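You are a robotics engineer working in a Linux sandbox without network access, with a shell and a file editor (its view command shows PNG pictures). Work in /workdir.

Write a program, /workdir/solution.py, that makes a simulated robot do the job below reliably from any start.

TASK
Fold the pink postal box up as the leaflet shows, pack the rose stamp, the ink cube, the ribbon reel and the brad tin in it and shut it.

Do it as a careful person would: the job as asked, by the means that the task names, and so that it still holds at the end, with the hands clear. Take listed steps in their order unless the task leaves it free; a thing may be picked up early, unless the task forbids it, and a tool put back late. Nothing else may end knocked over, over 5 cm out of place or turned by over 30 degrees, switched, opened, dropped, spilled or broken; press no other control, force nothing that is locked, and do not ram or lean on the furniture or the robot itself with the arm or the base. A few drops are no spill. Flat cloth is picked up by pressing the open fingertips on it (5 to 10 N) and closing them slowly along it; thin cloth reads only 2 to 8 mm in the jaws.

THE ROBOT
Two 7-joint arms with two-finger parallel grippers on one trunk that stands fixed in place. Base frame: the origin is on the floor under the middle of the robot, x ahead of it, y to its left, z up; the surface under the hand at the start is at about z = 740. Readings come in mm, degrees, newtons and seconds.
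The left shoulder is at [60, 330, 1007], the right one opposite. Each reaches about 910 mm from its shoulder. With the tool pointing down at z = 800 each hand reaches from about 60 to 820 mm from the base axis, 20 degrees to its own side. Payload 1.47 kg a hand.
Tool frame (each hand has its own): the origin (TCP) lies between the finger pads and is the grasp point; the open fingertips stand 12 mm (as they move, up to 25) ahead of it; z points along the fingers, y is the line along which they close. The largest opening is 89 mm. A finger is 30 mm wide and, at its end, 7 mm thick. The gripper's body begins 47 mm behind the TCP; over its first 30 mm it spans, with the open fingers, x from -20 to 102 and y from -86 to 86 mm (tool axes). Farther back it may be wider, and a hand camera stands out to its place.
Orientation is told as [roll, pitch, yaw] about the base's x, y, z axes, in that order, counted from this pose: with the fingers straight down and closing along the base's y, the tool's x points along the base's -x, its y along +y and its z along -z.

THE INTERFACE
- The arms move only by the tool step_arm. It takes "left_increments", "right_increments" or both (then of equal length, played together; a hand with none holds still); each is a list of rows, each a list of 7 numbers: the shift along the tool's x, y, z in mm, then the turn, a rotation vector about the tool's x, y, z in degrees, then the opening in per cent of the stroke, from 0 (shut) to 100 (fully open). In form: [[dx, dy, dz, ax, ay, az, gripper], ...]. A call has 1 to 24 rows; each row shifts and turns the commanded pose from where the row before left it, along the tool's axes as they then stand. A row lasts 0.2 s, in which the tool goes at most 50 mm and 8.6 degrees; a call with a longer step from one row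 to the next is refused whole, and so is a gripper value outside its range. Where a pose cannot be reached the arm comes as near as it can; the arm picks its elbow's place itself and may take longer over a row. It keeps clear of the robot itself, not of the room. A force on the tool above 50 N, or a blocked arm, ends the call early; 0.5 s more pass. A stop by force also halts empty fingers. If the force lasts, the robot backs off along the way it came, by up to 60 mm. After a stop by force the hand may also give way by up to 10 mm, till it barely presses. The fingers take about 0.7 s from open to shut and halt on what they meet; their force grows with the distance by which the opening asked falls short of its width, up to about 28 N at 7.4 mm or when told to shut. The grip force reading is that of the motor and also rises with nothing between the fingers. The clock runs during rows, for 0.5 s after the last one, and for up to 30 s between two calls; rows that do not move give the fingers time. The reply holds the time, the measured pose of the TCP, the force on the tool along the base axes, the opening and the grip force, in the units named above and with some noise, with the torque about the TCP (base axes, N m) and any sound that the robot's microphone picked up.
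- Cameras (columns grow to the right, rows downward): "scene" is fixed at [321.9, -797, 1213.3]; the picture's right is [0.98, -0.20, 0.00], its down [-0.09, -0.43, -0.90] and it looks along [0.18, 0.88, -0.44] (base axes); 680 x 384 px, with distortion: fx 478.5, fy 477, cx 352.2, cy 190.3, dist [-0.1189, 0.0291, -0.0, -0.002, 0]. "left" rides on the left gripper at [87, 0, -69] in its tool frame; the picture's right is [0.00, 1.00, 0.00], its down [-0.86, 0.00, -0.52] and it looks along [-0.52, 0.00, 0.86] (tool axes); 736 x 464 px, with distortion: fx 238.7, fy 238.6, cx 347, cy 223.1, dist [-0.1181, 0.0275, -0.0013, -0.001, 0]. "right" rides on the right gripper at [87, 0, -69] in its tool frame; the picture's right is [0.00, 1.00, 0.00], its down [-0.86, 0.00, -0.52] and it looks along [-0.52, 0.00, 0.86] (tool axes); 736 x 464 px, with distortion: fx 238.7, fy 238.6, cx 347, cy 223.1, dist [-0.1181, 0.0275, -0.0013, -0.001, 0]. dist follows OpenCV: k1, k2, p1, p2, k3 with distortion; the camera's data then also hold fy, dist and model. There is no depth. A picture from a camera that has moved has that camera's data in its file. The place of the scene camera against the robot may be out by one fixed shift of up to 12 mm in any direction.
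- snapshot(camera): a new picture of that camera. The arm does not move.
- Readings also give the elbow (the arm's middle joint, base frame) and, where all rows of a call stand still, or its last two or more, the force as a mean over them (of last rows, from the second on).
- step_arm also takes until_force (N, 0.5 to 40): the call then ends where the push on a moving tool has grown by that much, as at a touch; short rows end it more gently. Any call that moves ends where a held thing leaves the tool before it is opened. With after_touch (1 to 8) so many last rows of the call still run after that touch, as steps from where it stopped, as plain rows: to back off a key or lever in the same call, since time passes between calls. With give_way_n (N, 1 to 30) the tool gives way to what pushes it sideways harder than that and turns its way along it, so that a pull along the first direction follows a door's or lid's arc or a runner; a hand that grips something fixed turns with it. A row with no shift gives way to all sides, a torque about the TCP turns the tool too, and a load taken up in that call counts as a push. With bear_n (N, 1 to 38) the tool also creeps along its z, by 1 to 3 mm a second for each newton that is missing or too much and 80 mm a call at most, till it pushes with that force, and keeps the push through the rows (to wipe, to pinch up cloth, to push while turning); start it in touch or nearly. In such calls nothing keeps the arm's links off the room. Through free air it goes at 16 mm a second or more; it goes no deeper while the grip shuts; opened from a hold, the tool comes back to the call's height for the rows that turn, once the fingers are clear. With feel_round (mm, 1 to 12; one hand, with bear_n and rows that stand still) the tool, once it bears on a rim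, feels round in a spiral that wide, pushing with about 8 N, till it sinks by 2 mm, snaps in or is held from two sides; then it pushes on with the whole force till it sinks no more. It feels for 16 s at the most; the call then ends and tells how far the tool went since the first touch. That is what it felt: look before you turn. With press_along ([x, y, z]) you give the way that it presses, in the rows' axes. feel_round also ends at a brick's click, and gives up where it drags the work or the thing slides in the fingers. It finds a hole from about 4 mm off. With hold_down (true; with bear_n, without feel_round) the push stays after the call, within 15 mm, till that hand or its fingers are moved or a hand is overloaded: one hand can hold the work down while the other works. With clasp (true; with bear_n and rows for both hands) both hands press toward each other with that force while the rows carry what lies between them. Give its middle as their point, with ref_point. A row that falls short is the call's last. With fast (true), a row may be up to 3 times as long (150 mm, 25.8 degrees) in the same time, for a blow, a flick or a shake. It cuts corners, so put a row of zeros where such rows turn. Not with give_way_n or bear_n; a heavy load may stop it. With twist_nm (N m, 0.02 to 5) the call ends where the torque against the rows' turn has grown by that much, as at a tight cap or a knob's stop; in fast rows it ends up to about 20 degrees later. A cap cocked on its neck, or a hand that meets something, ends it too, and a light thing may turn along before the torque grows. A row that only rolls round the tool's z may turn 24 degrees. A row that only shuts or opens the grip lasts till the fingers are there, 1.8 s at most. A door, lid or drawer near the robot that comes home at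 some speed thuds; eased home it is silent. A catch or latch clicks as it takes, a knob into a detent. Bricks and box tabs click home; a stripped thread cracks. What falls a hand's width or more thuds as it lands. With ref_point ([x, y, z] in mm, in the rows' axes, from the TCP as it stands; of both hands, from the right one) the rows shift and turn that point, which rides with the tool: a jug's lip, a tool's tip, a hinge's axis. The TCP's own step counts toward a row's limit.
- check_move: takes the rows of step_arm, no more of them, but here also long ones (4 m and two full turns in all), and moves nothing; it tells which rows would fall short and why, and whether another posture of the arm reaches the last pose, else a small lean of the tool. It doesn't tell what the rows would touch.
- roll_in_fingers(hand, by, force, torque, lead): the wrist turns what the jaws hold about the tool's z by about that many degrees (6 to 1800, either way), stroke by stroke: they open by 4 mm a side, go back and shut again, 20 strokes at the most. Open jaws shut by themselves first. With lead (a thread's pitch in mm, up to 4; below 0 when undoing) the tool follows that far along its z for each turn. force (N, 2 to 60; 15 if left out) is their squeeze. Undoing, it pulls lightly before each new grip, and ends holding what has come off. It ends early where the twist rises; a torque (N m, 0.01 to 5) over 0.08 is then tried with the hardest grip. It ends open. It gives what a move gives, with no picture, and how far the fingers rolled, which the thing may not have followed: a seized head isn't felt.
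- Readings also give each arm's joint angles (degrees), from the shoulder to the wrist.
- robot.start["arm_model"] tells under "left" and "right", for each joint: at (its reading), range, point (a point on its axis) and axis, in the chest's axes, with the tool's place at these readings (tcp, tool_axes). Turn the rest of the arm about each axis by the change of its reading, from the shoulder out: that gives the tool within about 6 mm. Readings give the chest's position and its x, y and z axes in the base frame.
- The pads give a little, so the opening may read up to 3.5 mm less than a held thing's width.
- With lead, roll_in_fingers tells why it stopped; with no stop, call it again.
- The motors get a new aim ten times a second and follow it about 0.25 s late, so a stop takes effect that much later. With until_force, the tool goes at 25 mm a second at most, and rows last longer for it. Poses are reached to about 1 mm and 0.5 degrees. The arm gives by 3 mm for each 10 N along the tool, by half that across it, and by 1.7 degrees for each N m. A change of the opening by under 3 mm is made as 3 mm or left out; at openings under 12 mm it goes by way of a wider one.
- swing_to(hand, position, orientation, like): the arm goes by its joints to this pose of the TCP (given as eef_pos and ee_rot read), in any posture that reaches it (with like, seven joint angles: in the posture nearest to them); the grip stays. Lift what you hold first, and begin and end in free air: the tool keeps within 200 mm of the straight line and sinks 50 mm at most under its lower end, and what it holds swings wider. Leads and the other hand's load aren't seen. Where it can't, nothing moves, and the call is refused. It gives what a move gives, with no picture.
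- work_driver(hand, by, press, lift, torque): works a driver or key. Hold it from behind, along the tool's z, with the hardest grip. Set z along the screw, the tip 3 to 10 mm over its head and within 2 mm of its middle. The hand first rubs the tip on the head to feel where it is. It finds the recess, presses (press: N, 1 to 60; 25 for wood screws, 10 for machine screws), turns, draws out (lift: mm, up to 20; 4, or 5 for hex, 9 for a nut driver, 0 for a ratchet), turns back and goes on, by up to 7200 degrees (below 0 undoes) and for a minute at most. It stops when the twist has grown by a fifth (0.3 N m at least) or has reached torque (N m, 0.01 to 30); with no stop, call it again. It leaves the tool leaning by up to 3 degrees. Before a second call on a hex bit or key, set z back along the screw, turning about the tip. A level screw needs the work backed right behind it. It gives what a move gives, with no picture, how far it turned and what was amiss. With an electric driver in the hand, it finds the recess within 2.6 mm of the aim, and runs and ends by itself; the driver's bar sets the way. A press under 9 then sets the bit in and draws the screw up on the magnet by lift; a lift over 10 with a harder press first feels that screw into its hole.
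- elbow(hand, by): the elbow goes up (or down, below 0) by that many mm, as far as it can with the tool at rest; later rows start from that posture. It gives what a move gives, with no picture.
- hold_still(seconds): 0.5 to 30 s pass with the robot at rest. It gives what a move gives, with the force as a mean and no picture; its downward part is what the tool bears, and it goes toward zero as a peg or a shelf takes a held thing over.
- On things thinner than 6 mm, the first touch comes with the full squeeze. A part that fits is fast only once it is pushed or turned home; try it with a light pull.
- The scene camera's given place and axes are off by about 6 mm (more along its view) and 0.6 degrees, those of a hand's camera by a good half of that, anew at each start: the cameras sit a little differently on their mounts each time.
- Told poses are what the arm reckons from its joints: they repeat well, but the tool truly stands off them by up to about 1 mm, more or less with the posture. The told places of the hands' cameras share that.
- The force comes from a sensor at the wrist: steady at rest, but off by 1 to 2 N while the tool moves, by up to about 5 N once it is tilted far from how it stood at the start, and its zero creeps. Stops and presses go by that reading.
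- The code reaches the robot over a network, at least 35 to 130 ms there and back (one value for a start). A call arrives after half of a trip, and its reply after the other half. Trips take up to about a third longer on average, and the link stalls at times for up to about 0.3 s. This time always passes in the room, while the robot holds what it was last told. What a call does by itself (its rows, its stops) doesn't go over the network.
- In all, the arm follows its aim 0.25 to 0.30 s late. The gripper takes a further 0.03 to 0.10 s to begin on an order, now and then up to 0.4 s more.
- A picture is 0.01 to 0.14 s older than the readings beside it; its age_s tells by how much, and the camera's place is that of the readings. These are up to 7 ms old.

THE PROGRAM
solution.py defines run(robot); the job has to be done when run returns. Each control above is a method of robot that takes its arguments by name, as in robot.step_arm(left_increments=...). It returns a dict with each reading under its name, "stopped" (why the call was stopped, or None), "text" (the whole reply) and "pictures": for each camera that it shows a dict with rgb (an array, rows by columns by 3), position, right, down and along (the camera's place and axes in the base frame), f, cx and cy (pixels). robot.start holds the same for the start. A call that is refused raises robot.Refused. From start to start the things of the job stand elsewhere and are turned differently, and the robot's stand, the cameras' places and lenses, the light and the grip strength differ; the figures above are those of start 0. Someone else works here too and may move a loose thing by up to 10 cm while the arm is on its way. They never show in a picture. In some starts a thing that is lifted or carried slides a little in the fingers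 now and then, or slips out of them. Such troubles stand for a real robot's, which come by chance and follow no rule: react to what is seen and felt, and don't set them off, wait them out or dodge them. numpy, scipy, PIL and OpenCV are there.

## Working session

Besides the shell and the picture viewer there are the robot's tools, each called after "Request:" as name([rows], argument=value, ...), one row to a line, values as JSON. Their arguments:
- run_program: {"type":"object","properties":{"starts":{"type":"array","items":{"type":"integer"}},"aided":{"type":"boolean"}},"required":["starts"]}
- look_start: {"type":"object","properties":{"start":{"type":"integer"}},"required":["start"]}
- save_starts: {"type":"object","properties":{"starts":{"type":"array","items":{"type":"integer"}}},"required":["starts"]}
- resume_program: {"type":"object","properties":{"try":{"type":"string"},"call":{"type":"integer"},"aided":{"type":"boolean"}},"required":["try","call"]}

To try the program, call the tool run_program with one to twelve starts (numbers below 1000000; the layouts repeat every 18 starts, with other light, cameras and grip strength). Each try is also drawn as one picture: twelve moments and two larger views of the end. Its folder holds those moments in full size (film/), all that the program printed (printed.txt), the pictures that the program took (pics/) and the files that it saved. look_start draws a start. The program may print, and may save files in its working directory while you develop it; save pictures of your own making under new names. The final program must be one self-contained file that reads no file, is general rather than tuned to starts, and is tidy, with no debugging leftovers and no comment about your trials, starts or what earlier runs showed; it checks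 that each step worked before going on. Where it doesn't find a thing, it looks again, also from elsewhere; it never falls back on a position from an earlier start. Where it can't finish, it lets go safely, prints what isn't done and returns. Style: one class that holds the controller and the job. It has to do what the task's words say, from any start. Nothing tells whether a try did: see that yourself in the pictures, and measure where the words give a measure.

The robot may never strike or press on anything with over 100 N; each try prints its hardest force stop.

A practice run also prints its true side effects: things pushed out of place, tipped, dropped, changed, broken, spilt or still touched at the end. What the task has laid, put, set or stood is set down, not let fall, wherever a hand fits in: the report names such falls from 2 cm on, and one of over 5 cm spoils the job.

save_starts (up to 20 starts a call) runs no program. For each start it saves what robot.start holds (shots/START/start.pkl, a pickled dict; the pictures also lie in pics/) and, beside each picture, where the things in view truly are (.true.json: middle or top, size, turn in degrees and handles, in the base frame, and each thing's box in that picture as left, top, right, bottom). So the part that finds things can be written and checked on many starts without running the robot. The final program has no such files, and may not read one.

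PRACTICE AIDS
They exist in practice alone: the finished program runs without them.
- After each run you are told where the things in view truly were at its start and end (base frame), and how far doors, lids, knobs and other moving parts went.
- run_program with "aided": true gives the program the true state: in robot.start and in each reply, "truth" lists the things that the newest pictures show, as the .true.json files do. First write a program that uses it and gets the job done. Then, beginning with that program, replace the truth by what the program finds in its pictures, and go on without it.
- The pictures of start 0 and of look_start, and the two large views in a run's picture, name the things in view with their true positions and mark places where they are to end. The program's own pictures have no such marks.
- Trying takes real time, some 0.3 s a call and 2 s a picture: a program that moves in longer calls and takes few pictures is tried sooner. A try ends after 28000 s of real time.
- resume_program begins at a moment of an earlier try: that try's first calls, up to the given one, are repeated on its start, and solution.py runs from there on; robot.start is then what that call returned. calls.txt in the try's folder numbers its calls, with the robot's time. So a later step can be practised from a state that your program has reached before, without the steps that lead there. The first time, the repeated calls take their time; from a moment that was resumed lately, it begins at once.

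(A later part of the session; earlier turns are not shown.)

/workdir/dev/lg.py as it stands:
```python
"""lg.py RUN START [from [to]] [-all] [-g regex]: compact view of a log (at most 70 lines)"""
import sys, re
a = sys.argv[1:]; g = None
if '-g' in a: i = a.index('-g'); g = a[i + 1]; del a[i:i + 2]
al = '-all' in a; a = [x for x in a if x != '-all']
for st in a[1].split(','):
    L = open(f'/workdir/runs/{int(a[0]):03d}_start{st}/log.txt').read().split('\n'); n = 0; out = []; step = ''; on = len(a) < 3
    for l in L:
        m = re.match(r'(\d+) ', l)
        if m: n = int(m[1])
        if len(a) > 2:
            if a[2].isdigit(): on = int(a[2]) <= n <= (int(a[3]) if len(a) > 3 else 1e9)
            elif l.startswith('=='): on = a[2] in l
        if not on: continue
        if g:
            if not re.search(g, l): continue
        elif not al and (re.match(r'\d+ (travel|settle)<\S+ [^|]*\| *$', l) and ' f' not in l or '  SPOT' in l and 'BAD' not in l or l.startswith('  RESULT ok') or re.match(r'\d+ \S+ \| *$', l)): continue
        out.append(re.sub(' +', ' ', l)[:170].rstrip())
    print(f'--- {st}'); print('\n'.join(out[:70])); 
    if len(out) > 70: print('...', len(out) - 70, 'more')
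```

Request:
run_program(starts=[36,37,38,39,41,42,45,46,47,53], aided=true)

```text
start 36: the program ran to its end; ended at 594 s after 380 calls; force stops 0; side effects: none; picture: runs/068_start36/film.png
truly, at the start (base frame, mm): pink postal box middle [439.0, -4.0, 741.0], turned -164.0 degrees; rose stamp middle [595.0, 272.0, 750.0], turned 115.0 degrees; pink postal box inside top [440.0, -6.0, 743.0], turned -164.0 degrees; ink cube middle [636.0, 68.0, 750.0], turned -111.0 degrees; ribbon reel middle [673.0, -29.0, 750.0], turned 141.0 degrees; brad tin middle [655.0, -295.0, 750.0], turned -135.0 degrees; pink postal box inner wall middle [393.0, 154.0, 741.0], turned to -0.0 degrees (shut 90.0, open 0.0); pink postal box wall top middle [401.0, 126.0, 741.0], turned to -0.0 degrees (shut 90.0, open 0.0); pink postal box front wall middle [409.0, 99.0, 741.0], turned to -0.0 degrees (shut 90.0, open 0.0); pink postal box left front ear middle [511.0, 129.0, 741.0], turned to -0.0 degrees (shut 90.0, open 0.0); pink postal box back wall middle [469.0, -107.0, 741.0], turned to -0.0 degrees (shut 90.0, open 0.0); pink postal box right back ear middle [366.0, -137.0, 741.0], turned to 0.0 degrees (shut 90.0, open 0.0); pink postal box lid middle [498.0, -205.0, 741.0], turned to 0.0 degrees (shut 90.0, open 0.0); pink postal box right lid wing middle [406.0, -235.0, 741.0], turned to 0.0 degrees (shut 90.0, open 0.0); pink postal box right front ear middle [306.0, 69.0, 741.0], turned to -0.0 degrees (shut 90.0, open 0.0); pink postal box left back ear middle [572.0, -77.0, 741.0], turned to 0.0 degrees (shut 90.0, open 0.0)
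truly, at the end (base frame, mm): pink postal box middle [418.0, 15.0, 741.0], turned -179.0 degrees; pink postal box wall top middle [417.0, 94.0, 793.0], turned to 89.4 degrees (shut 90.0, open 0.0); pink postal box lid flap middle [417.0, 86.0, 774.0], turned to 88.1 degrees (shut 90.0, open 0.0); pink postal box front wall middle [417.0, 97.0, 767.0], turned to 89.4 degrees (shut 90.0, open 0.0); pink postal box back wall middle [418.0, -67.0, 767.0], turned to 87.4 degrees (shut 90.0, open 0.0); pink postal box inner wall middle [417.0, 90.0, 767.0], turned to 89.8 degrees (shut 90.0, open 0.0); pink postal box lid middle [418.0, 8.0, 794.0], turned to 91.5 degrees (shut 90.0, open 0.0); pink postal box left lid wing middle [495.0, 13.0, 774.0], turned to 89.4 degrees (shut 90.0, open 0.0); pink postal box left side middle [498.0, 16.0, 767.0], turned to 91.3 degrees (shut 90.0, open 0.0); pink postal box right lid wing middle [340.0, 11.0, 774.0], turned to 89.5 degrees (shut 90.0, open 0.0); pink postal box right side middle [337.0, 14.0, 767.0], turned to 91.3 degrees (shut 90.0, open 0.0); feed table middle [454.0, 430.0, 765.0], turned -90.0 degrees; crank middle [349.0, 465.0, 750.0], turned 0.0 degrees; bridge plate middle [554.0, 460.0, 755.0], turned -90.0 degrees; postal box leaflet middle [830.0, -13.0, 873.0], turned -89.0 degrees; feed table middle [454.0, 560.0, 765.0], turned -90.0 degrees
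truly, parts that move: pink postal box inner wall turns from 90 (shut) to 0 (open) degrees: -0 at the start, -0 to 138.9 on the way, 89.8 at the end; pink postal box wall top turns from 90 (shut) to 0 (open) degrees: -0 at the start, -0 to 94.3 on the way, 89.4 at the end; pink postal box front wall turns from 90 (shut) to 0 (open) degrees: -0 at the start, -0.2 to 90.6 on the way, 89.4 at the end; pink postal box left front ear turns from 90 (shut) to 0 (open) degrees: -0 at the start, -74.1 to 154.8 on the way, 89.6 at the end; pink postal box back wall turns from 90 (shut) to 0 (open) degrees: -0 at the start, -1.6 to 90.5 on the way, 87.4 at the end; pink postal box right back ear turns from 90 (shut) to 0 (open) degrees: 0 at the start, -69 to 158.2 on the way, 89.5 at the end; pink postal box lid turns from 90 (shut) to 0 (open) degrees: 0 at the start, -4.4 to 91.5 on the way, 91.5 at the end; pink postal box right lid wing turns from 90 (shut) to 0 (open) degrees: 0 at the start, 0 to 153.4 on the way, 89.5 at the end
The box is folded, packed and shut.
end 380 calls 594 s fw89 wt89 iw90 bw87 lid92 fl88 N91 Nw90 Nbe90 Nfe90 F91 Fw89 Fbe90 Ffe90

start 37: the program ran to its end; ended at 642 s after 403 calls; force stops 1, the hardest at 50 N; side effects: none; picture: runs/068_start37/film.png
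truly, at the start (base frame, mm): pink postal box middle [442.0, 17.0, 741.0], turned -179.0 degrees; rose stamp middle [641.0, 231.0, 750.0], turned -138.0 degrees; pink postal box inside top [442.0, 15.0, 743.0], turned -179.0 degrees; ink cube middle [660.0, 6.0, 750.0], turned 48.0 degrees; ribbon reel middle [619.0, -164.0, 750.0], turned 63.0 degrees; brad tin middle [712.0, -252.0, 750.0], turned -145.0 degrees; pink postal box lid flap middle [449.0, -289.0, 741.0], turned to 0.0 degrees (shut 90.0, open 0.0); pink postal box left lid wing middle [544.0, -193.0, 741.0], turned to 0.0 degrees (shut 90.0, open 0.0); pink postal box inner wall middle [438.0, 182.0, 741.0], turned to -0.0 degrees (shut 90.0, open 0.0); pink postal box wall top middle [439.0, 153.0, 741.0], turned to -0.0 degrees (shut 90.0, open 0.0); pink postal box front wall middle [440.0, 124.0, 741.0], turned to -0.0 degrees (shut 90.0, open 0.0); pink postal box lid middle [447.0, -192.0, 741.0], turned to 0.0 degrees (shut 90.0, open 0.0); pink postal box right front ear middle [333.0, 122.0, 741.0], turned to -0.0 degrees (shut 90.0, open 0.0); pink postal box left front ear middle [547.0, 127.0, 741.0], turned to -0.0 degrees (shut 90.0, open 0.0); pink postal box left back ear middle [552.0, -87.0, 741.0], turned to 0.0 degrees (shut 90.0, open 0.0); feed table middle [454.0, 430.0, 765.0], turned -90.0 degrees
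truly, at the end (base frame, mm): pink postal box middle [435.0, 31.0, 741.0], turned -179.0 degrees; pink postal box wall top middle [434.0, 109.0, 793.0], turned to 89.4 degrees (shut 90.0, open 0.0); pink postal box lid flap middle [434.0, 101.0, 773.0], turned to 87.6 degrees (shut 90.0, open 0.0); pink postal box front wall middle [434.0, 113.0, 767.0], turned to 89.4 degrees (shut 90.0, open 0.0); pink postal box inner wall middle [434.0, 105.0, 767.0], turned to 89.8 degrees (shut 90.0, open 0.0); pink postal box back wall middle [436.0, -52.0, 767.0], turned to 87.5 degrees (shut 90.0, open 0.0); pink postal box lid middle [435.0, 24.0, 793.0], turned to 92.0 degrees (shut 90.0, open 0.0); pink postal box left lid wing middle [512.0, 28.0, 774.0], turned to 89.0 degrees (shut 90.0, open 0.0); pink postal box left side middle [516.0, 32.0, 767.0], turned to 91.3 degrees (shut 90.0, open 0.0); pink postal box right lid wing middle [357.0, 26.0, 774.0], turned to 89.3 degrees (shut 90.0, open 0.0); pink postal box right side middle [354.0, 30.0, 767.0], turned to 91.3 degrees (shut 90.0, open 0.0); feed table middle [454.0, 430.0, 765.0], turned -90.0 degrees; bridge plate middle [554.0, 460.0, 755.0], turned -90.0 degrees; crank middle [349.0, 465.0, 750.0], turned 0.0 degrees; postal box leaflet middle [830.0, 65.0, 873.0], turned -91.0 degrees; feed table middle [454.0, 560.0, 765.0], turned -90.0 degrees
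truly, parts that move: pink postal box lid flap turns from 90 (shut) to 0 (open) degrees: 0 at the start, -46.8 to 114.2 on the way, 87.6 at the end; pink postal box left lid wing turns from 90 (shut) to 0 (open) degrees: 0 at the start, -0.2 to 151.4 on the way, 89 at the end; pink postal box inner wall turns from 90 (shut) to 0 (open) degrees: -0 at the start, -0 to 138.8 on the way, 89.8 at the end; pink postal box wall top turns from 90 (shut) to 0 (open) degrees: -0 at the start, -0 to 94.4 on the way, 89.4 at the end; pink postal box front wall turns from 90 (shut) to 0 (open) degrees: -0 at the start, -0.2 to 90.6 on the way, 89.4 at the end; pink postal box lid turns from 90 (shut) to 0 (open) degrees: 0 at the start, -2.8 to 92 on the way, 92 at the end; pink postal box right front ear turns from 90 (shut) to 0 (open) degrees: -0 at the start, -68.1 to 156.5 on the way, 89.6 at the end; pink postal box left front ear turns from 90 (shut) to 0 (open) degrees: -0 at the start, -75.8 to 157 on the way, 89.6 at the end
fold the far side wall [61-123] ['!stopped in row 8 (right hand): the force on the tool passed its limit ', 'ok']
The box is folded, packed and shut.
end 403 calls 642 s fw89 wt89 iw90 bw88 lid92 fl88 N91 Nw89 Nbe90 Nfe90 F91 Fw89 Fbe90 Ffe90

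start 38: the program ran to its end; ended at 787 s after 466 calls; force stops 0; side effects: none; picture: runs/068_start38/film.png
truly, at the start (base frame, mm): pink postal box middle [513.0, 88.0, 741.0], turned 131.0 degrees; rose stamp middle [665.0, -80.0, 750.0], turned -15.0 degrees; pink postal box inside top [511.0, 87.0, 743.0], turned 131.0 degrees; ink cube middle [741.0, -27.0, 750.0], turned 69.0 degrees; ribbon reel middle [673.0, -290.0, 750.0], turned 68.0 degrees; brad tin middle [750.0, -93.0, 750.0], turned -173.0 degrees; pink postal box right side middle [442.0, 169.0, 741.0], turned to 0.0 degrees (shut 90.0, open 0.0); pink postal box right back ear middle [362.0, 99.0, 741.0], turned to 0.0 degrees (shut 90.0, open 0.0); pink postal box back wall middle [432.0, 18.0, 741.0], turned to -0.0 degrees (shut 90.0, open 0.0); pink postal box left lid wing middle [416.0, -124.0, 741.0], turned to 0.0 degrees (shut 90.0, open 0.0); pink postal box right front ear middle [523.0, 240.0, 741.0], turned to -0.0 degrees (shut 90.0, open 0.0); pink postal box front wall middle [593.0, 159.0, 741.0], turned to -0.0 degrees (shut 90.0, open 0.0); pink postal box wall top middle [615.0, 178.0, 741.0], turned to 0.0 degrees (shut 90.0, open 0.0); pink postal box left side middle [583.0, 8.0, 741.0], turned to -0.0 degrees (shut 90.0, open 0.0); pink postal box right lid wing middle [289.0, 22.0, 741.0], turned to 0.0 degrees (shut 90.0, open 0.0); pink postal box left back ear middle [502.0, -62.0, 741.0], turned to 0.0 degrees (shut 90.0, open 0.0)
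truly, at the end (base frame, mm): pink postal box middle [437.0, 7.0, 741.0], turned 178.0 degrees; rose stamp middle [403.0, -29.0, 753.0], turned -92.0 degrees; pink postal box inside top [437.0, 5.0, 743.0], turned 178.0 degrees; ink cube middle [472.0, -32.0, 753.0], turned 88.0 degrees; ribbon reel middle [405.0, 38.0, 753.0], turned 96.0 degrees; brad tin middle [472.0, 34.0, 753.0], turned -175.0 degrees; pink postal box lid flap middle [431.0, -160.0, 933.0], turned to 64.6 degrees (shut 90.0, open 0.0); crank middle [449.0, 465.0, 750.0], turned 0.0 degrees; feed table middle [554.0, 430.0, 765.0], turned -90.0 degrees; pink postal box lid middle [432.0, -142.0, 848.0], turned to 20.0 degrees (shut 90.0, open 0.0); pink postal box right lid wing middle [356.0, -123.0, 859.0], turned to 89.8 degrees (shut 90.0, open 0.0); pink postal box left lid wing middle [512.0, -129.0, 859.0], turned to 82.5 degrees (shut 90.0, open 0.0); thumb nut middle [439.0, 600.0, 747.0], turned -90.0 degrees; feed table middle [554.0, 560.0, 765.0], turned -90.0 degrees; thumb nut middle [439.0, 660.0, 747.0], turned -90.0 degrees; pink postal box wall top middle [440.0, 85.0, 793.0], turned to 85.4 degrees (shut 90.0, open 0.0)
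truly, parts that move: pink postal box right side turns from 90 (shut) to 0 (open) degrees: 0 at the start, 0 to 157.1 on the way, 90.9 at the end; pink postal box right back ear turns from 90 (shut) to 0 (open) degrees: 0 at the start, -65.7 to 158 on the way, 90.9 at the end; pink postal box back wall turns from 90 (shut) to 0 (open) degrees: -0 at the start, -1 to 90.5 on the way, 66.6 at the end; pink postal box left lid wing turns from 90 (shut) to 0 (open) degrees: 0 at the start, -0.2 to 144.7 on the way, 82.5 at the end; pink postal box right front ear turns from 90 (shut) to 0 (open) degrees: -0 at the start, -65.8 to 157.2 on the way, 89.6 at the end; pink postal box front wall turns from 90 (shut) to 0 (open) degrees: -0 at the start, -0.2 to 90.5 on the way, 89.5 at the end; pink postal box wall top turns from 90 (shut) to 0 (open) degrees: 0 at the start, 0 to 94.1 on the way, 85.4 at the end; pink postal box left side turns from 90 (shut) to 0 (open) degrees: -0 at the start, -0 to 159.8 on the way, 91.2 at the end
shut the lid [354-458] ['!the lid jams', '!the lid jams', '!the lid jams', '!the lid jams', '!the lid jams']
Stopped: could not shut the lid: the lid jams. Not done: shut the lid.
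end 466 calls 787 s fw90 wt85 iw94 bw67 lid20 fl65 N91 Nw90 Nbe91 Nfe90 F91 Fw82 Fbe89 Ffe90

start 39: the program ran to its end; ended at 678 s after 410 calls; force stops 0; side effects: none; picture: runs/068_start39/film.png
truly, at the start (base frame, mm): pink postal box middle [470.0, -68.0, 741.0], turned 4.0 degrees; rose stamp middle [642.0, 53.0, 750.0], turned -157.0 degrees; pink postal box inside top [470.0, -66.0, 743.0], turned 4.0 degrees; ink cube middle [654.0, -149.0, 750.0], turned 173.0 degrees; ribbon reel middle [643.0, -89.0, 750.0], turned 174.0 degrees; brad tin middle [644.0, -270.0, 750.0], turned -132.0 degrees; pink postal box left lid wing middle [358.0, 137.0, 741.0], turned to 0.0 degrees (shut 90.0, open 0.0); pink postal box left back ear middle [356.0, 30.0, 741.0], turned to 0.0 degrees (shut 90.0, open 0.0); pink postal box lid middle [455.0, 141.0, 741.0], turned to 0.0 degrees (shut 90.0, open 0.0); pink postal box back wall middle [462.0, 39.0, 741.0], turned to -0.0 degrees (shut 90.0, open 0.0); pink postal box left front ear middle [372.0, -183.0, 741.0], turned to -0.0 degrees (shut 90.0, open 0.0); pink postal box inner wall middle [483.0, -232.0, 741.0], turned to 0.0 degrees (shut 90.0, open 0.0); pink postal box wall top middle [481.0, -204.0, 741.0], turned to -0.0 degrees (shut 90.0, open 0.0); pink postal box lid flap middle [447.0, 238.0, 741.0], turned to 0.0 degrees (shut 90.0, open 0.0); pink postal box front wall middle [479.0, -175.0, 741.0], turned to -0.0 degrees (shut 90.0, open 0.0); pink postal box left side middle [364.0, -76.0, 741.0], turned to -0.0 degrees (shut 90.0, open 0.0)
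truly, at the end (base frame, mm): pink postal box middle [410.0, -56.0, 741.0], turned 5.0 degrees; pink postal box wall top middle [417.0, -134.0, 793.0], turned to 89.9 degrees (shut 90.0, open 0.0); pink postal box front wall middle [418.0, -137.0, 767.0], turned to 89.4 degrees (shut 90.0, open 0.0); pink postal box lid flap middle [417.0, -126.0, 772.0], turned to 87.4 degrees (shut 90.0, open 0.0); pink postal box back wall middle [402.0, 26.0, 767.0], turned to 87.5 degrees (shut 90.0, open 0.0); pink postal box inner wall middle [417.0, -130.0, 767.0], turned to 89.3 degrees (shut 90.0, open 0.0); pink postal box lid middle [409.0, -49.0, 793.0], turned to 92.2 degrees (shut 90.0, open 0.0); pink postal box right lid wing middle [487.0, -45.0, 773.0], turned to 88.7 degrees (shut 90.0, open 0.0); pink postal box right side middle [491.0, -48.0, 767.0], turned to 91.3 degrees (shut 90.0, open 0.0); pink postal box left lid wing middle [333.0, -59.0, 773.0], turned to 89.2 degrees (shut 90.0, open 0.0); pink postal box left side middle [330.0, -64.0, 767.0], turned to 91.3 degrees (shut 90.0, open 0.0); feed table middle [454.0, 430.0, 765.0], turned -90.0 degrees; postal box leaflet middle [796.0, -23.0, 873.0], turned -92.0 degrees; crank middle [349.0, 465.0, 750.0], turned 0.0 degrees; bridge plate middle [554.0, 460.0, 755.0], turned -90.0 degrees
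truly, parts that move: pink postal box left lid wing turns from 90 (shut) to 0 (open) degrees: 0 at the start, -0.3 to 153 on the way, 89.2 at the end; pink postal box left back ear turns from 90 (shut) to 0 (open) degrees: 0 at the start, -68.8 to 157.7 on the way, 89.5 at the end; pink postal box lid turns from 90 (shut) to 0 (open) degrees: 0 at the start, -3.5 to 92.2 on the way, 92.2 at the end; pink postal box back wall turns from 90 (shut) to 0 (open) degrees: -0 at the start, -1.2 to 90.5 on the way, 87.5 at the end; pink postal box left front ear turns from 90 (shut) to 0 (open) degrees: -0 at the start, -68.9 to 156.1 on the way, 89.6 at the end; pink postal box inner wall turns from 90 (shut) to 0 (open) degrees: 0 at the start, 0 to 138 on the way, 89.3 at the end; pink postal box wall top turns from 90 (shut) to 0 (open) degrees: -0 at the start, -0 to 94.6 on the way, 89.9 at the end; pink postal box lid flap turns from 90 (shut) to 0 (open) degrees: 0 at the start, -48.7 to 114 on the way, 87.4 at the end
The box is folded, packed and shut.
end 410 calls 678 s fw89 wt90 iw89 bw88 lid92 fl87 N91 Nw89 Nbe90 Nfe90 F91 Fw89 Fbe90 Ffe90

start 41: the program ran to its end; ended at 633 s after 384 calls; force stops 0; side effects: none; picture: runs/068_start41/film.png
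truly, at the start (base frame, mm): pink postal box middle [452.0, 7.0, 741.0], turned -178.0 degrees; rose stamp middle [657.0, 87.0, 750.0], turned -90.0 degrees; pink postal box inside top [453.0, 6.0, 743.0], turned -178.0 degrees; ink cube middle [667.0, -120.0, 750.0], turned -166.0 degrees; ribbon reel middle [646.0, -192.0, 750.0], turned -149.0 degrees; brad tin middle [603.0, -330.0, 750.0], turned -7.0 degrees; pink postal box wall top middle [447.0, 143.0, 741.0], turned to -0.0 degrees (shut 90.0, open 0.0); pink postal box inner wall middle [446.0, 172.0, 741.0], turned to -0.0 degrees (shut 90.0, open 0.0); pink postal box front wall middle [448.0, 114.0, 741.0], turned to -0.0 degrees (shut 90.0, open 0.0); pink postal box lid flap middle [465.0, -299.0, 741.0], turned to 0.0 degrees (shut 90.0, open 0.0); pink postal box lid middle [461.0, -202.0, 741.0], turned to 0.0 degrees (shut 90.0, open 0.0); pink postal box left lid wing middle [557.0, -201.0, 741.0], turned to 0.0 degrees (shut 90.0, open 0.0); pink postal box right front ear middle [341.0, 110.0, 741.0], turned to -0.0 degrees (shut 90.0, open 0.0); pink postal box left front ear middle [555.0, 119.0, 741.0], turned to -0.0 degrees (shut 90.0, open 0.0); feed table middle [454.0, 330.0, 765.0], turned -90.0 degrees; pink postal box right lid wing middle [364.0, -209.0, 741.0], turned to 0.0 degrees (shut 90.0, open 0.0)
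truly, at the end (base frame, mm): pink postal box middle [420.0, 14.0, 741.0], turned 178.0 degrees; pink postal box wall top middle [422.0, 93.0, 793.0], turned to 89.0 degrees (shut 90.0, open 0.0); pink postal box lid flap middle [421.0, 85.0, 776.0], turned to 88.5 degrees (shut 90.0, open 0.0); pink postal box front wall middle [422.0, 96.0, 767.0], turned to 89.4 degrees (shut 90.0, open 0.0); pink postal box back wall middle [417.0, -68.0, 767.0], turned to 87.4 degrees (shut 90.0, open 0.0); pink postal box lid middle [419.0, 7.0, 795.0], turned to 90.9 degrees (shut 90.0, open 0.0); pink postal box left lid wing middle [497.0, 9.0, 775.0], turned to 88.8 degrees (shut 90.0, open 0.0); pink postal box left side middle [500.0, 12.0, 767.0], turned to 91.3 degrees (shut 90.0, open 0.0); feed table middle [454.0, 330.0, 765.0], turned -90.0 degrees; pink postal box right lid wing middle [342.0, 13.0, 775.0], turned to 89.5 degrees (shut 90.0, open 0.0); pink postal box right side middle [339.0, 17.0, 767.0], turned to 91.3 degrees (shut 90.0, open 0.0); crank middle [349.0, 365.0, 750.0], turned 0.0 degrees; bridge plate middle [554.0, 360.0, 755.0], turned -90.0 degrees; feed table middle [454.0, 460.0, 765.0], turned -90.0 degrees; postal box leaflet middle [819.0, -120.0, 873.0], turned -90.0 degrees; thumb nut middle [339.0, 500.0, 747.0], turned -90.0 degrees
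truly, parts that move: pink postal box wall top turns from 90 (shut) to 0 (open) degrees: -0 at the start, -0 to 94.3 on the way, 89 at the end; pink postal box inner wall turns from 90 (shut) to 0 (open) degrees: -0 at the start, -0 to 138.8 on the way, 90.2 at the end; pink postal box front wall turns from 90 (shut) to 0 (open) degrees: -0 at the start, -0.2 to 90.6 on the way, 89.4 at the end; pink postal box lid flap turns from 90 (shut) to 0 (open) degrees: 0 at the start, -48.3 to 113.9 on the way, 88.5 at the end; pink postal box lid turns from 90 (shut) to 0 (open) degrees: 0 at the start, -2.4 to 90.9 on the way, 90.9 at the end; pink postal box left lid wing turns from 90 (shut) to 0 (open) degrees: 0 at the start, -0.2 to 151 on the way, 88.8 at the end; pink postal box right front ear turns from 90 (shut) to 0 (open) degrees: -0 at the start, -68.2 to 156.6 on the way, 89.6 at the end; pink postal box left front ear turns from 90 (shut) to 0 (open) degrees: -0 at the start, -75.1 to 156.8 on the way, 89.6 at the end
The box is folded, packed and shut.
end 384 calls 633 s fw89 wt89 iw90 bw87 lid91 fl88 N91 Nw90 Nbe90 Nfe90 F91 Fw89 Fbe90 Ffe90

start 42: the program ran to its end; ended at 664 s after 403 calls; force stops 0; side effects: none; picture: runs/068_start42/film.png
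truly, at the start (base frame, mm): pink postal box middle [559.0, 60.0, 741.0], turned 167.0 degrees; rose stamp middle [716.0, 297.0, 750.0], turned 18.0 degrees; pink postal box inside top [558.0, 59.0, 743.0], turned 167.0 degrees; ink cube middle [723.0, -28.0, 750.0], turned 26.0 degrees; ribbon reel middle [717.0, -172.0, 750.0], turned 57.0 degrees; brad tin middle [700.0, -253.0, 750.0], turned 4.0 degrees; pink postal box lid flap middle [488.0, -238.0, 741.0], turned to 0.0 degrees (shut 90.0, open 0.0); pink postal box lid middle [510.0, -143.0, 741.0], turned to 0.0 degrees (shut 90.0, open 0.0); pink postal box left lid wing middle [604.0, -169.0, 741.0], turned to 0.0 degrees (shut 90.0, open 0.0); pink postal box right front ear middle [479.0, 190.0, 741.0], turned to -0.0 degrees (shut 90.0, open 0.0); pink postal box right lid wing middle [415.0, -124.0, 741.0], turned to 0.0 degrees (shut 90.0, open 0.0); pink postal box right side middle [454.0, 85.0, 741.0], turned to -0.0 degrees (shut 90.0, open 0.0); pink postal box back wall middle [534.0, -44.0, 741.0], turned to -0.0 degrees (shut 90.0, open 0.0); pink postal box left back ear middle [638.0, -68.0, 741.0], turned to 0.0 degrees (shut 90.0, open 0.0); pink postal box front wall middle [583.0, 165.0, 741.0], turned to -0.0 degrees (shut 90.0, open 0.0); pink postal box wall top middle [590.0, 193.0, 741.0], turned to -0.0 degrees (shut 90.0, open 0.0)
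truly, at the end (base frame, mm): pink postal box middle [444.0, 10.0, 741.0], turned 179.0 degrees; pink postal box wall top middle [445.0, 89.0, 793.0], turned to 89.3 degrees (shut 90.0, open 0.0); pink postal box front wall middle [445.0, 92.0, 767.0], turned to 89.4 degrees (shut 90.0, open 0.0); pink postal box lid flap middle [445.0, 80.0, 771.0], turned to 86.9 degrees (shut 90.0, open 0.0); pink postal box back wall middle [442.0, -73.0, 767.0], turned to 87.5 degrees (shut 90.0, open 0.0); pink postal box inner wall middle [445.0, 85.0, 767.0], turned to 89.9 degrees (shut 90.0, open 0.0); pink postal box lid middle [443.0, 3.0, 792.0], turned to 92.8 degrees (shut 90.0, open 0.0); pink postal box left lid wing middle [521.0, 5.0, 772.0], turned to 89.9 degrees (shut 90.0, open 0.0); pink postal box left side middle [524.0, 9.0, 767.0], turned to 91.3 degrees (shut 90.0, open 0.0); pink postal box right lid wing middle [366.0, 7.0, 772.0], turned to 89.6 degrees (shut 90.0, open 0.0); pink postal box right side middle [362.0, 11.0, 767.0], turned to 89.9 degrees (shut 90.0, open 0.0); feed table middle [554.0, 430.0, 765.0], turned -90.0 degrees; crank middle [449.0, 465.0, 750.0], turned 0.0 degrees; bridge plate middle [654.0, 460.0, 755.0], turned -90.0 degrees; feed table middle [554.0, 560.0, 765.0], turned -90.0 degrees
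truly, parts that move: pink postal box lid flap turns from 90 (shut) to 0 (open) degrees: 0 at the start, -45.1 to 113.9 on the way, 86.9 at the end; pink postal box lid turns from 90 (shut) to 0 (open) degrees: 0 at the start, -4.3 to 92.8 on the way, 92.8 at the end; pink postal box left lid wing turns from 90 (shut) to 0 (open) degrees: 0 at the start, 0 to 153.6 on the way, 89.9 at the end; pink postal box right front ear turns from 90 (shut) to 0 (open) degrees: -0 at the start, -59.8 to 155.9 on the way, 89.6 at the end; pink postal box right lid wing turns from 90 (shut) to 0 (open) degrees: 0 at the start, 0 to 153.2 on the way, 89.6 at the end; pink postal box right side turns from 90 (shut) to 0 (open) degrees: -0 at the start, -0 to 155.2 on the way, 89.9 at the end; pink postal box back wall turns from 90 (shut) to 0 (open) degrees: -0 at the start, -1.6 to 90.5 on the way, 87.5 at the end; pink postal box left back ear turns from 90 (shut) to 0 (open) degrees: 0 at the start, -74.5 to 155.2 on the way, 89.5 at the end
pack the brad tin [331-379] ['!stopped in row 7 (right hand): the held thing left the tool; the comma', 'ok']
The box is folded, packed and shut.
end 403 calls 664 s fw89 wt89 iw90 bw88 lid93 fl87 N90 Nw90 Nbe90 Nfe90 F91 Fw90 Fbe90 Ffe90

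start 45: the program ran to its end; ended at 669 s after 419 calls; force stops 0; side effects: none; picture: runs/068_start45/film.png
truly, at the start (base frame, mm): pink postal box middle [536.0, -225.0, 741.0], turned 162.0 degrees; rose stamp middle [497.0, 16.0, 750.0], turned -9.0 degrees; pink postal box inside top [535.0, -227.0, 743.0], turned 162.0 degrees; ink cube middle [700.0, 32.0, 750.0], turned 23.0 degrees; ribbon reel middle [712.0, -56.0, 750.0], turned 144.0 degrees; brad tin middle [767.0, -320.0, 750.0], turned 82.0 degrees; pink postal box right back ear middle [401.0, -295.0, 741.0], turned to 0.0 degrees (shut 90.0, open 0.0); pink postal box right lid wing middle [379.0, -398.0, 741.0], turned to 0.0 degrees (shut 90.0, open 0.0); pink postal box back wall middle [503.0, -328.0, 741.0], turned to -0.0 degrees (shut 90.0, open 0.0); pink postal box lid middle [472.0, -425.0, 741.0], turned to -0.0 degrees (shut 90.0, open 0.0); pink postal box right side middle [433.0, -193.0, 741.0], turned to -0.0 degrees (shut 90.0, open 0.0); pink postal box lid flap middle [442.0, -518.0, 741.0], turned to -0.0 degrees (shut 90.0, open 0.0); pink postal box right front ear middle [466.0, -90.0, 741.0], turned to -0.0 degrees (shut 90.0, open 0.0); pink postal box left lid wing middle [563.0, -457.0, 741.0], turned to 0.0 degrees (shut 90.0, open 0.0); pink postal box left back ear middle [605.0, -360.0, 741.0], turned to 0.0 degrees (shut 90.0, open 0.0); pink postal box inner wall middle [586.0, -69.0, 741.0], turned to -0.0 degrees (shut 90.0, open 0.0)
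truly, at the end (base frame, mm): pink postal box middle [436.0, 12.0, 741.0], turned 178.0 degrees; pink postal box wall top middle [439.0, 91.0, 793.0], turned to 89.9 degrees (shut 90.0, open 0.0); pink postal box front wall middle [439.0, 94.0, 767.0], turned to 89.4 degrees (shut 90.0, open 0.0); pink postal box lid flap middle [438.0, 83.0, 772.0], turned to 87.3 degrees (shut 90.0, open 0.0); pink postal box inner wall middle [439.0, 87.0, 767.0], turned to 89.3 degrees (shut 90.0, open 0.0); pink postal box back wall middle [433.0, -70.0, 767.0], turned to 87.5 degrees (shut 90.0, open 0.0); pink postal box lid middle [435.0, 5.0, 793.0], turned to 92.4 degrees (shut 90.0, open 0.0); pink postal box left lid wing middle [513.0, 6.0, 773.0], turned to 88.5 degrees (shut 90.0, open 0.0); pink postal box left side middle [517.0, 9.0, 767.0], turned to 91.3 degrees (shut 90.0, open 0.0); pink postal box right lid wing middle [358.0, 12.0, 773.0], turned to 89.3 degrees (shut 90.0, open 0.0); pink postal box right side middle [355.0, 16.0, 767.0], turned to 91.3 degrees (shut 90.0, open 0.0); feed table middle [554.0, 380.0, 765.0], turned -90.0 degrees; crank middle [449.0, 415.0, 750.0], turned 0.0 degrees; bridge plate middle [654.0, 410.0, 755.0], turned -90.0 degrees; feed table middle [554.0, 510.0, 765.0], turned -90.0 degrees; thumb nut middle [439.0, 550.0, 747.0], turned -90.0 degrees
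truly, parts that move: pink postal box right back ear turns from 90 (shut) to 0 (open) degrees: 0 at the start, -68.3 to 156.5 on the way, 89.5 at the end; pink postal box right lid wing turns from 90 (shut) to 0 (open) degrees: 0 at the start, -0.2 to 152.8 on the way, 89.3 at the end; pink postal box back wall turns from 90 (shut) to 0 (open) degrees: -0 at the start, -1.1 to 90.5 on the way, 87.5 at the end; pink postal box lid turns from 90 (shut) to 0 (open) degrees: -0 at the start, -4 to 92.4 on the way, 92.4 at the end; pink postal box right side turns from 90 (shut) to 0 (open) degrees: -0 at the start, -0 to 157.8 on the way, 91.3 at the end; pink postal box lid flap turns from 90 (shut) to 0 (open) degrees: -0 at the start, -47 to 113.3 on the way, 87.3 at the end; pink postal box right front ear turns from 90 (shut) to 0 (open) degrees: -0 at the start, -68.3 to 157.9 on the way, 89.6 at the end; pink postal box left lid wing turns from 90 (shut) to 0 (open) degrees: 0 at the start, 0 to 151 on the way, 88.5 at the end
fold the far side wall [89-144] ['no', 'ok']
The box is folded, packed and shut.
end 419 calls 669 s fw89 wt90 iw89 bw88 lid92 fl87 N91 Nw89 Nbe90 Nfe90 F91 Fw88 Fbe90 Ffe90

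start 46: the program ran to its end; ended at 688 s after 436 calls; force stops 1, the hardest at 50 N; side effects: none; picture: runs/068_start46/film.png
truly, at the start (base frame, mm): pink postal box middle [385.0, -8.0, 741.0], turned 162.0 degrees; rose stamp middle [630.0, 85.0, 750.0], turned 173.0 degrees; pink postal box inside top [385.0, -9.0, 743.0], turned 162.0 degrees; ink cube middle [618.0, 10.0, 750.0], turned 97.0 degrees; ribbon reel middle [620.0, -51.0, 750.0], turned -3.0 degrees; brad tin middle [607.0, -281.0, 750.0], turned -19.0 degrees; pink postal box left lid wing middle [411.0, -240.0, 741.0], turned to 0.0 degrees (shut 90.0, open 0.0); pink postal box inner wall middle [437.0, 149.0, 741.0], turned to -0.0 degrees (shut 90.0, open 0.0); pink postal box wall top middle [428.0, 122.0, 741.0], turned to -0.0 degrees (shut 90.0, open 0.0); pink postal box left back ear middle [454.0, -142.0, 741.0], turned to 0.0 degrees (shut 90.0, open 0.0); pink postal box lid middle [320.0, -206.0, 741.0], turned to -0.0 degrees (shut 90.0, open 0.0); pink postal box front wall middle [419.0, 94.0, 741.0], turned to -0.0 degrees (shut 90.0, open 0.0); pink postal box back wall middle [352.0, -109.0, 741.0], turned to -0.0 degrees (shut 90.0, open 0.0); pink postal box right front ear middle [317.0, 128.0, 741.0], turned to -0.0 degrees (shut 90.0, open 0.0); pink postal box lid flap middle [289.0, -299.0, 741.0], turned to 0.0 degrees (shut 90.0, open 0.0); pink postal box left front ear middle [521.0, 61.0, 741.0], turned to -0.0 degrees (shut 90.0, open 0.0)
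truly, at the end (base frame, mm): pink postal box wall top middle [412.0, 92.0, 793.0], turned to 88.9 degrees (shut 90.0, open 0.0); pink postal box front wall middle [413.0, 95.0, 767.0], turned to 89.4 degrees (shut 90.0, open 0.0); pink postal box lid flap middle [411.0, 83.0, 770.0], turned to 86.8 degrees (shut 90.0, open 0.0); pink postal box inner wall middle [412.0, 88.0, 767.0], turned to 90.3 degrees (shut 90.0, open 0.0); pink postal box back wall middle [398.0, -69.0, 767.0], turned to 87.5 degrees (shut 90.0, open 0.0); pink postal box lid middle [404.0, 6.0, 792.0], turned to 92.9 degrees (shut 90.0, open 0.0); pink postal box left lid wing middle [482.0, 3.0, 772.0], turned to 88.6 degrees (shut 90.0, open 0.0); pink postal box left side middle [486.0, 6.0, 767.0], turned to 91.3 degrees (shut 90.0, open 0.0); pink postal box right side middle [325.0, 21.0, 767.0], turned to 91.3 degrees (shut 90.0, open 0.0); feed table middle [454.0, 430.0, 765.0], turned -90.0 degrees; crank middle [349.0, 465.0, 750.0], turned 0.0 degrees; bridge plate middle [554.0, 460.0, 755.0], turned -90.0 degrees; postal box leaflet middle [798.0, -15.0, 873.0], turned -93.0 degrees; feed table middle [454.0, 560.0, 765.0], turned -90.0 degrees
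truly, parts that move: pink postal box left lid wing turns from 90 (shut) to 0 (open) degrees: 0 at the start, 0 to 151.2 on the way, 88.6 at the end; pink postal box inner wall turns from 90 (shut) to 0 (open) degrees: -0 at the start, -0 to 140.1 on the way, 90.3 at the end; pink postal box wall top turns from 90 (shut) to 0 (open) degrees: -0 at the start, -0 to 94.2 on the way, 88.9 at the end; pink postal box left back ear turns from 90 (shut) to 0 (open) degrees: 0 at the start, -75.5 to 157 on the way, 89.5 at the end; pink postal box lid turns from 90 (shut) to 0 (open) degrees: -0 at the start, -5.1 to 92.9 on the way, 92.9 at the end; pink postal box front wall turns from 90 (shut) to 0 (open) degrees: -0 at the start, -0.2 to 90.6 on the way, 89.4 at the end; pink postal box back wall turns from 90 (shut) to 0 (open) degrees: -0 at the start, -1.9 to 90.5 on the way, 87.5 at the end; pink postal box right front ear turns from 90 (shut) to 0 (open) degrees: -0 at the start, -68.3 to 156.8 on the way, 89.6 at the end
fold the far side wall [70-136] ['!stopped in row 9 (right hand): the force on the tool passed its limit ', 'ok']
The box is folded, packed and shut.
end 436 calls 688 s fw89 wt89 iw90 bw88 lid93 fl87 N91 Nw89 Nbe90 Nfe90 F91 Fw89 Fbe90 Ffe90

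start 47: the program ran to its end; ended at 742 s after 433 calls; force stops 0; side effects: none; picture: runs/068_start47/film.png
truly, at the start (base frame, mm): pink postal box middle [495.0, 111.0, 741.0], turned 161.0 degrees; rose stamp middle [694.0, 225.0, 750.0], turned 69.0 degrees; pink postal box inside top [495.0, 110.0, 743.0], turned 161.0 degrees; ink cube middle [672.0, 132.0, 750.0], turned -109.0 degrees; ribbon reel middle [656.0, -81.0, 750.0], turned -6.0 degrees; brad tin middle [582.0, -296.0, 750.0], turned -64.0 degrees; pink postal box right front ear middle [430.0, 248.0, 741.0], turned to -0.0 degrees (shut 90.0, open 0.0); pink postal box right side middle [394.0, 147.0, 741.0], turned to -0.0 degrees (shut 90.0, open 0.0); pink postal box lid flap middle [394.0, -178.0, 741.0], turned to 0.0 degrees (shut 90.0, open 0.0); pink postal box lid middle [426.0, -86.0, 741.0], turned to 0.0 degrees (shut 90.0, open 0.0); pink postal box right lid wing middle [334.0, -58.0, 741.0], turned to 0.0 degrees (shut 90.0, open 0.0); pink postal box front wall middle [531.0, 213.0, 741.0], turned to -0.0 degrees (shut 90.0, open 0.0); pink postal box wall top middle [540.0, 240.0, 741.0], turned to -0.0 degrees (shut 90.0, open 0.0); pink postal box inner wall middle [549.0, 267.0, 741.0], turned to -0.0 degrees (shut 90.0, open 0.0); pink postal box left lid wing middle [517.0, -121.0, 741.0], turned to 0.0 degrees (shut 90.0, open 0.0); pink postal box right back ear middle [359.0, 46.0, 741.0], turned to 0.0 degrees (shut 90.0, open 0.0)
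truly, at the end (base frame, mm): pink postal box wall top middle [421.0, 91.0, 793.0], turned to 89.5 degrees (shut 90.0, open 0.0); pink postal box front wall middle [421.0, 95.0, 767.0], turned to 89.4 degrees (shut 90.0, open 0.0); pink postal box lid flap middle [421.0, 83.0, 771.0], turned to 87.0 degrees (shut 90.0, open 0.0); pink postal box back wall middle [420.0, -70.0, 767.0], turned to 87.5 degrees (shut 90.0, open 0.0); pink postal box inner wall middle [421.0, 88.0, 767.0], turned to 89.7 degrees (shut 90.0, open 0.0); pink postal box lid middle [421.0, 6.0, 792.0], turned to 92.7 degrees (shut 90.0, open 0.0); pink postal box left lid wing middle [498.0, 8.0, 772.0], turned to 88.8 degrees (shut 90.0, open 0.0); pink postal box left side middle [502.0, 12.0, 767.0], turned to 91.3 degrees (shut 90.0, open 0.0); pink postal box right lid wing middle [343.0, 9.0, 772.0], turned to 89.4 degrees (shut 90.0, open 0.0); pink postal box right side middle [340.0, 13.0, 767.0], turned to 91.1 degrees (shut 90.0, open 0.0); feed table middle [504.0, 430.0, 765.0], turned -90.0 degrees; crank middle [399.0, 465.0, 750.0], turned 0.0 degrees; bridge plate middle [604.0, 460.0, 755.0], turned -90.0 degrees; postal box leaflet middle [813.0, -45.0, 873.0], turned -91.0 degrees; feed table middle [504.0, 560.0, 765.0], turned -90.0 degrees
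truly, parts that move: pink postal box right front ear turns from 90 (shut) to 0 (open) degrees: -0 at the start, -66.4 to 157.9 on the way, 89.6 at the end; pink postal box right side turns from 90 (shut) to 0 (open) degrees: -0 at the start, -0 to 157.3 on the way, 91.1 at the end; pink postal box lid flap turns from 90 (shut) to 0 (open) degrees: 0 at the start, -47.9 to 113.7 on the way, 87 at the end; pink postal box lid turns from 90 (shut) to 0 (open) degrees: 0 at the start, -2.5 to 92.7 on the way, 92.7 at the end; pink postal box right lid wing turns from 90 (shut) to 0 (open) degrees: 0 at the start, 0 to 152.8 on the way, 89.4 at the end; pink postal box front wall turns from 90 (shut) to 0 (open) degrees: -0 at the start, -0.1 to 90.6 on the way, 89.4 at the end; pink postal box wall top turns from 90 (shut) to 0 (open) degrees: -0 at the start, -0 to 94.3 on the way, 89.5 at the end; pink postal box inner wall turns from 90 (shut) to 0 (open) degrees: -0 at the start, -0 to 138.5 on the way, 89.7 at the end
draw the blank within reach [51-121] ['!the left hand fell short of its aim', 'ok']
The box is folded, packed and shut.
end 433 calls 742 s fw89 wt90 iw90 bw88 lid93 fl87 N91 Nw89 Nbe90 Nfe90 F91 Fw89 Fbe90 Ffe90

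start 53: the program ran to its end; ended at 618 s after 392 calls; force stops 0; side effects: none; picture: runs/068_start53/film.png
truly, at the start (base frame, mm): pink postal box middle [414.0, 24.0, 741.0], turned -171.0 degrees; rose stamp middle [601.0, -68.0, 750.0], turned 28.0 degrees; pink postal box inside top [415.0, 23.0, 743.0], turned -171.0 degrees; ink cube middle [623.0, 87.0, 750.0], turned 8.0 degrees; ribbon reel middle [641.0, -158.0, 750.0], turned 55.0 degrees; brad tin middle [613.0, -347.0, 750.0], turned 116.0 degrees; pink postal box lid flap middle [464.0, -278.0, 741.0], turned to 0.0 degrees (shut 90.0, open 0.0); pink postal box left side middle [520.0, 42.0, 741.0], turned to -0.0 degrees (shut 90.0, open 0.0); pink postal box front wall middle [397.0, 130.0, 741.0], turned to -0.0 degrees (shut 90.0, open 0.0); pink postal box left front ear middle [503.0, 148.0, 741.0], turned to -0.0 degrees (shut 90.0, open 0.0); pink postal box wall top middle [393.0, 159.0, 741.0], turned to -0.0 degrees (shut 90.0, open 0.0); pink postal box lid middle [448.0, -182.0, 741.0], turned to 0.0 degrees (shut 90.0, open 0.0); pink postal box inner wall middle [388.0, 187.0, 741.0], turned to -0.0 degrees (shut 90.0, open 0.0); pink postal box right lid wing middle [353.0, -201.0, 741.0], turned to 0.0 degrees (shut 90.0, open 0.0); pink postal box left lid wing middle [544.0, -170.0, 741.0], turned to 0.0 degrees (shut 90.0, open 0.0); pink postal box back wall middle [432.0, -82.0, 741.0], turned to -0.0 degrees (shut 90.0, open 0.0)
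truly, at the end (base frame, mm): pink postal box wall top middle [411.0, 131.0, 793.0], turned to 89.8 degrees (shut 90.0, open 0.0); pink postal box front wall middle [411.0, 135.0, 767.0], turned to 89.4 degrees (shut 90.0, open 0.0); pink postal box back wall middle [408.0, -30.0, 767.0], turned to 87.6 degrees (shut 90.0, open 0.0); pink postal box inner wall middle [411.0, 127.0, 767.0], turned to 89.4 degrees (shut 90.0, open 0.0); pink postal box lid flap middle [411.0, 123.0, 768.0], turned to 86.0 degrees (shut 90.0, open 0.0); pink postal box lid middle [409.0, 46.0, 791.0], turned to 93.7 degrees (shut 90.0, open 0.0); pink postal box left lid wing middle [487.0, 47.0, 771.0], turned to 89.1 degrees (shut 90.0, open 0.0); pink postal box left side middle [490.0, 51.0, 767.0], turned to 91.3 degrees (shut 90.0, open 0.0); pink postal box right lid wing middle [332.0, 50.0, 771.0], turned to 89.3 degrees (shut 90.0, open 0.0); pink postal box right side middle [329.0, 54.0, 767.0], turned to 91.3 degrees (shut 90.0, open 0.0); feed table middle [454.0, 380.0, 765.0], turned -90.0 degrees; crank middle [349.0, 415.0, 750.0], turned 0.0 degrees; bridge plate middle [554.0, 410.0, 755.0], turned -90.0 degrees; feed table middle [454.0, 510.0, 765.0], turned -90.0 degrees; postal box leaflet middle [805.0, -122.0, 873.0], turned -87.0 degrees; thumb nut middle [339.0, 550.0, 747.0], turned -90.0 degrees
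truly, parts that move: pink postal box lid flap turns from 90 (shut) to 0 (open) degrees: 0 at the start, -46.8 to 113.2 on the way, 86 at the end; pink postal box left side turns from 90 (shut) to 0 (open) degrees: -0 at the start, -0 to 159.7 on the way, 91.3 at the end; pink postal box front wall turns from 90 (shut) to 0 (open) degrees: -0 at the start, -0.2 to 90.5 on the way, 89.4 at the end; pink postal box left front ear turns from 90 (shut) to 0 (open) degrees: -0 at the start, -74.5 to 157 on the way, 89.6 at the end; pink postal box wall top turns from 90 (shut) to 0 (open) degrees: -0 at the start, -0 to 94.4 on the way, 89.8 at the end; pink postal box lid turns from 90 (shut) to 0 (open) degrees: 0 at the start, -3.2 to 93.7 on the way, 93.7 at the end; pink postal box inner wall turns from 90 (shut) to 0 (open) degrees: -0 at the start, -0 to 139.1 on the way, 89.4 at the end; pink postal box right lid wing turns from 90 (shut) to 0 (open) degrees: 0 at the start, 0 to 153.1 on the way, 89.3 at the end
The box is folded, packed and shut.
end 392 calls 617 s fw89 wt90 iw89 bw88 lid94 fl86 N91 Nw89 Nbe90 Nfe90 F91 Fw89 Fbe90 Ffe90
```

```bash
cd /workdir && python3 dev/lg.py 68 38 "far wing" | cut -c1-160;  python3 dev/lg.py 68 38 "near wing" | cut -c1-160; python3 dev/lg.py 68 38 354 385 | cut -c1-160; python3 dev/lg.py 68 36 "far wing" | cut -c1-160
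```

```text
--- 38
== fold the far wing call 220
221 hold_front:1029 K0.8,-235.9,235.7 | @434,6,-2,1
222 travel<fold_wing:1277 F-1.4,78.8,20.5 f-1,-0,4 g9.6/21 K120.3,-312.8,159.8 f2,-1,-1 g50 |
223 travel<fold_wing:1277 F-1.5,78.7,20.4 f-1,0,5 g9.6/21 |
224 fold_wing:1278 F-1.7,78.9,20.3 f1,-1,3 g9.6/21 K120.2,-222.1,98.5 g50 | lid-1
225 grip<fold_wing:1279 F-1.6,78.9,20.1 f-1,1,8 g9.6/21 K120.2,-221.1,97.7 g2.8/18 |
226 fold_wing:1281 F-1.7,78.7,19.9 f-0,-0,4 g9.6/20 K38.2,-212.1,114.1 g4.8/19 | lid-4 fl-32 Fw145
228 fold_wing:1283 K76.6,-197.7,134.7 g3.2/18 | lid-1 fl-16 Fw89
229 grip<fold_wing:1284 K76.5,-197.7,134.9 g36 | Fw85
230 fold_wing:1285 F-1.6,78.6,19.7 f1,1,3 g9.6/21 K76.4,-292.1,199.9 g36 |
231 park:398 F-1.7,78.6,19.7 f-2,0,3 g9.6/21 K-43.9,-406.4,266.2 f-2,0,1 | bw34
232 unwind:390 F-2.1,78.5,19.7 f-1,0,6 g9.6/20 |
 UNWIND right [31.5, -36.9, -33.4]
233 travel<look_at_lid:1260 F-1.9,78.7,19.7 g9.6/21 K0.7,-234.5,235.4 f-2,1,1 |
234 travel<look_at_lid:1260 F-1.8,78.6,19.7 f-1,0,4 g9.6/20 |
 LOOK 236 cover 0.93 cpu 1.0 err [0.2 0. 0.2] bw35 Fw84 fl-18(-2)
--- 38
== fold the near wing call 236
237 draw:839 F0.5,77.5,22.3 g9.6/21 K-60.5,-225.4,235.5 | @449,2,10,1 z744
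238 hold_front:1029 F-1.6,78.6,19.5 g9.6/20 | @447,3,10,1
239 travel<fold_wing:1277 F-1.1,79.4,19.5 f1,-0,2 g9.6/21 K-119.8,-316.9,154.7 f2,-1,-1 g50 |
241 fold_wing:1278 F-1.2,79.4,19.4 f-0,0,6 g9.6/21 K-119.7,-223.6,96.8 g50 |
242 grip<fold_wing:1279 F-1.2,79.5,19.4 f-2,0,5 g9.6/21 K-119.6,-222.1,95.8 g2.8/18 |
243 fold_wing:1281 F-0.5,79.6,20.3 f1,0,4 g9.6/22 K-38.3,-213.5,112.5 f-2,0,-1 g3.2/18 | lid-4 fl-47 Nw153 @449,4,11,1 z743
245 fold_wing:1283 K-76.6,-199.7,132.3 g2.8/18 | fl-21 Nw90
246 grip<fold_wing:1284 F-1.5,79.3,19.5 f-2,-0,4 g9.6/21 K-76.6,-200.8,132.6 g36 | lid-2 @447,4,10,1
247 fold_wing:1285 K-76.3,-296.7,195.1 g36 |
248 travel<look_at_lid:1260 F-1.3,79.3,19.4 f1,-0,4 g9.6/21 K-7.8,-241.4,230.0 f-2,1,1 | wt91
249 travel<look_at_lid:1260 F-1.4,79.4,19.4 f-1,0,4 g9.6/21 K0.7,-235.5,235.4 f-2,1,0 |
 LOOK 252 cover 0.91 cpu 1.2 err [-0.8 0.2 0.1] bw35 fl-23(-2) Nw91
--- 38
 LOOK 359 cover 0.92 cpu 0.5 err [ 1.3 -0.1 0.3] bw29
360 shut:1346 F1.0,88.6,34.8 K-0.1,-261.2,52.3 |
361 shut:1348 K0.6,-63.1,105.2 f1,-2,1 | bw90 lid18 @437,8,-2,0
362 shut:1351 F0.8,89.0,34.9 f0,2,-0 K0.9,-74.6,73.8 f0,-3,-0 g82 | lid24 @437,7,-2,2 z744
363 press:1339 K0.9,-61.4,69.9 f0,-3,2 g78 | lid40 @437,9,-2,0 STOP touch
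 SNAG the lid jams
 BACKOFF
364 back_off:1383 K1.0,-61.2,70.1 f0,-3,3 g77 |
365 grip<back_off:1385 K0.6,-63.6,72.1 f0,-2,0 g90 |
366 withdraw<back_off:1386 F1.1,89.0,35.0 K-0.1,-127.7,133.4 g89 | bw69 lid24
368 withdraw<back_off:1386 F0.9,157.7,92.5 |
369 park:398 F-69.2,392.9,264.7 |
370 park:398 K-46.4,-405.7,264.5 | lid17
371 travel<view_from:749 F26.6,185.8,268.8 K37.7,-193.4,268.7 | bw43
 LOOK 378 cover 0.76 cpu 5.9 err [0.1 0.6 0.1] bw44(+1) lid17(-1) Fw84(-0) fl64(-0) Nw91(+1)
 LOOK 382 cover 0.96 cpu 0.3 err [ 1. -1.3 -0. ] bw44 fl68(+4)
383 shut:1346 F0.5,87.6,35.2 K0.4,-246.6,87.4 |
384 shut:1348 K0.6,-63.1,104.7 | bw87 lid27
385 shut:1351 K0.1,-74.1,73.2 f1,-1,-0 g82 | bw90
--- 36
== fold the far wing call 229
230 hold_front:1029 F-0.3,79.3,20.5 f1,-0,5 g9.6/28 K2.6,-234.4,235.2 | @417,0,1,1
232 travel<fold_wing:1277 F-0.5,79.0,20.2 f1,-0,4 g9.6/28 |
233 fold_wing:1278 F-0.5,79.1,20.0 f2,-0,7 g9.6/28 K119.4,-223.3,97.8 g50 | lid-1
234 grip<fold_wing:1279 F-0.7,79.2,20.0 f-3,1,8 g9.6/28 K119.0,-221.3,97.0 g2.8/25 |
235 fold_wing:1281 F-0.9,78.7,19.8 f-2,0,8 g9.6/28 K37.3,-212.1,113.2 g3.2/24 | lid-3 fl-47 Fw153
236 wait<fold_wing:1282 F-0.9,79.1,19.7 f-1,-1,5 g9.6/28 |
237 fold_wing:1283 F-0.8,79.1,19.7 f-0,-0,8 g9.6/28 K75.9,-198.4,133.7 f-0,2,-1 g2.8/24 | fl-25 Fw90
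238 grip<fold_wing:1284 F-1.0,79.5,19.7 f1,-0,4 g9.6/28 K76.0,-199.3,133.8 g36 |
239 fold_wing:1285 F-0.9,79.6,19.6 f-3,0,9 g9.6/28 K76.4,-294.2,198.1 g36 |
240 travel<look_at_lid:1260 F-1.1,79.7,19.6 f1,-0,3 g9.6/28 K-0.7,-235.7,235.1 |
241 travel<look_at_lid:1260 F-1.0,79.8,19.5 f1,-0,5 g9.6/28 |
 LOOK 243 cover 0.91 cpu 0.9 err [-0.6 -0.7 -0.3] bw35 Fw89 fl-28(-3)
```

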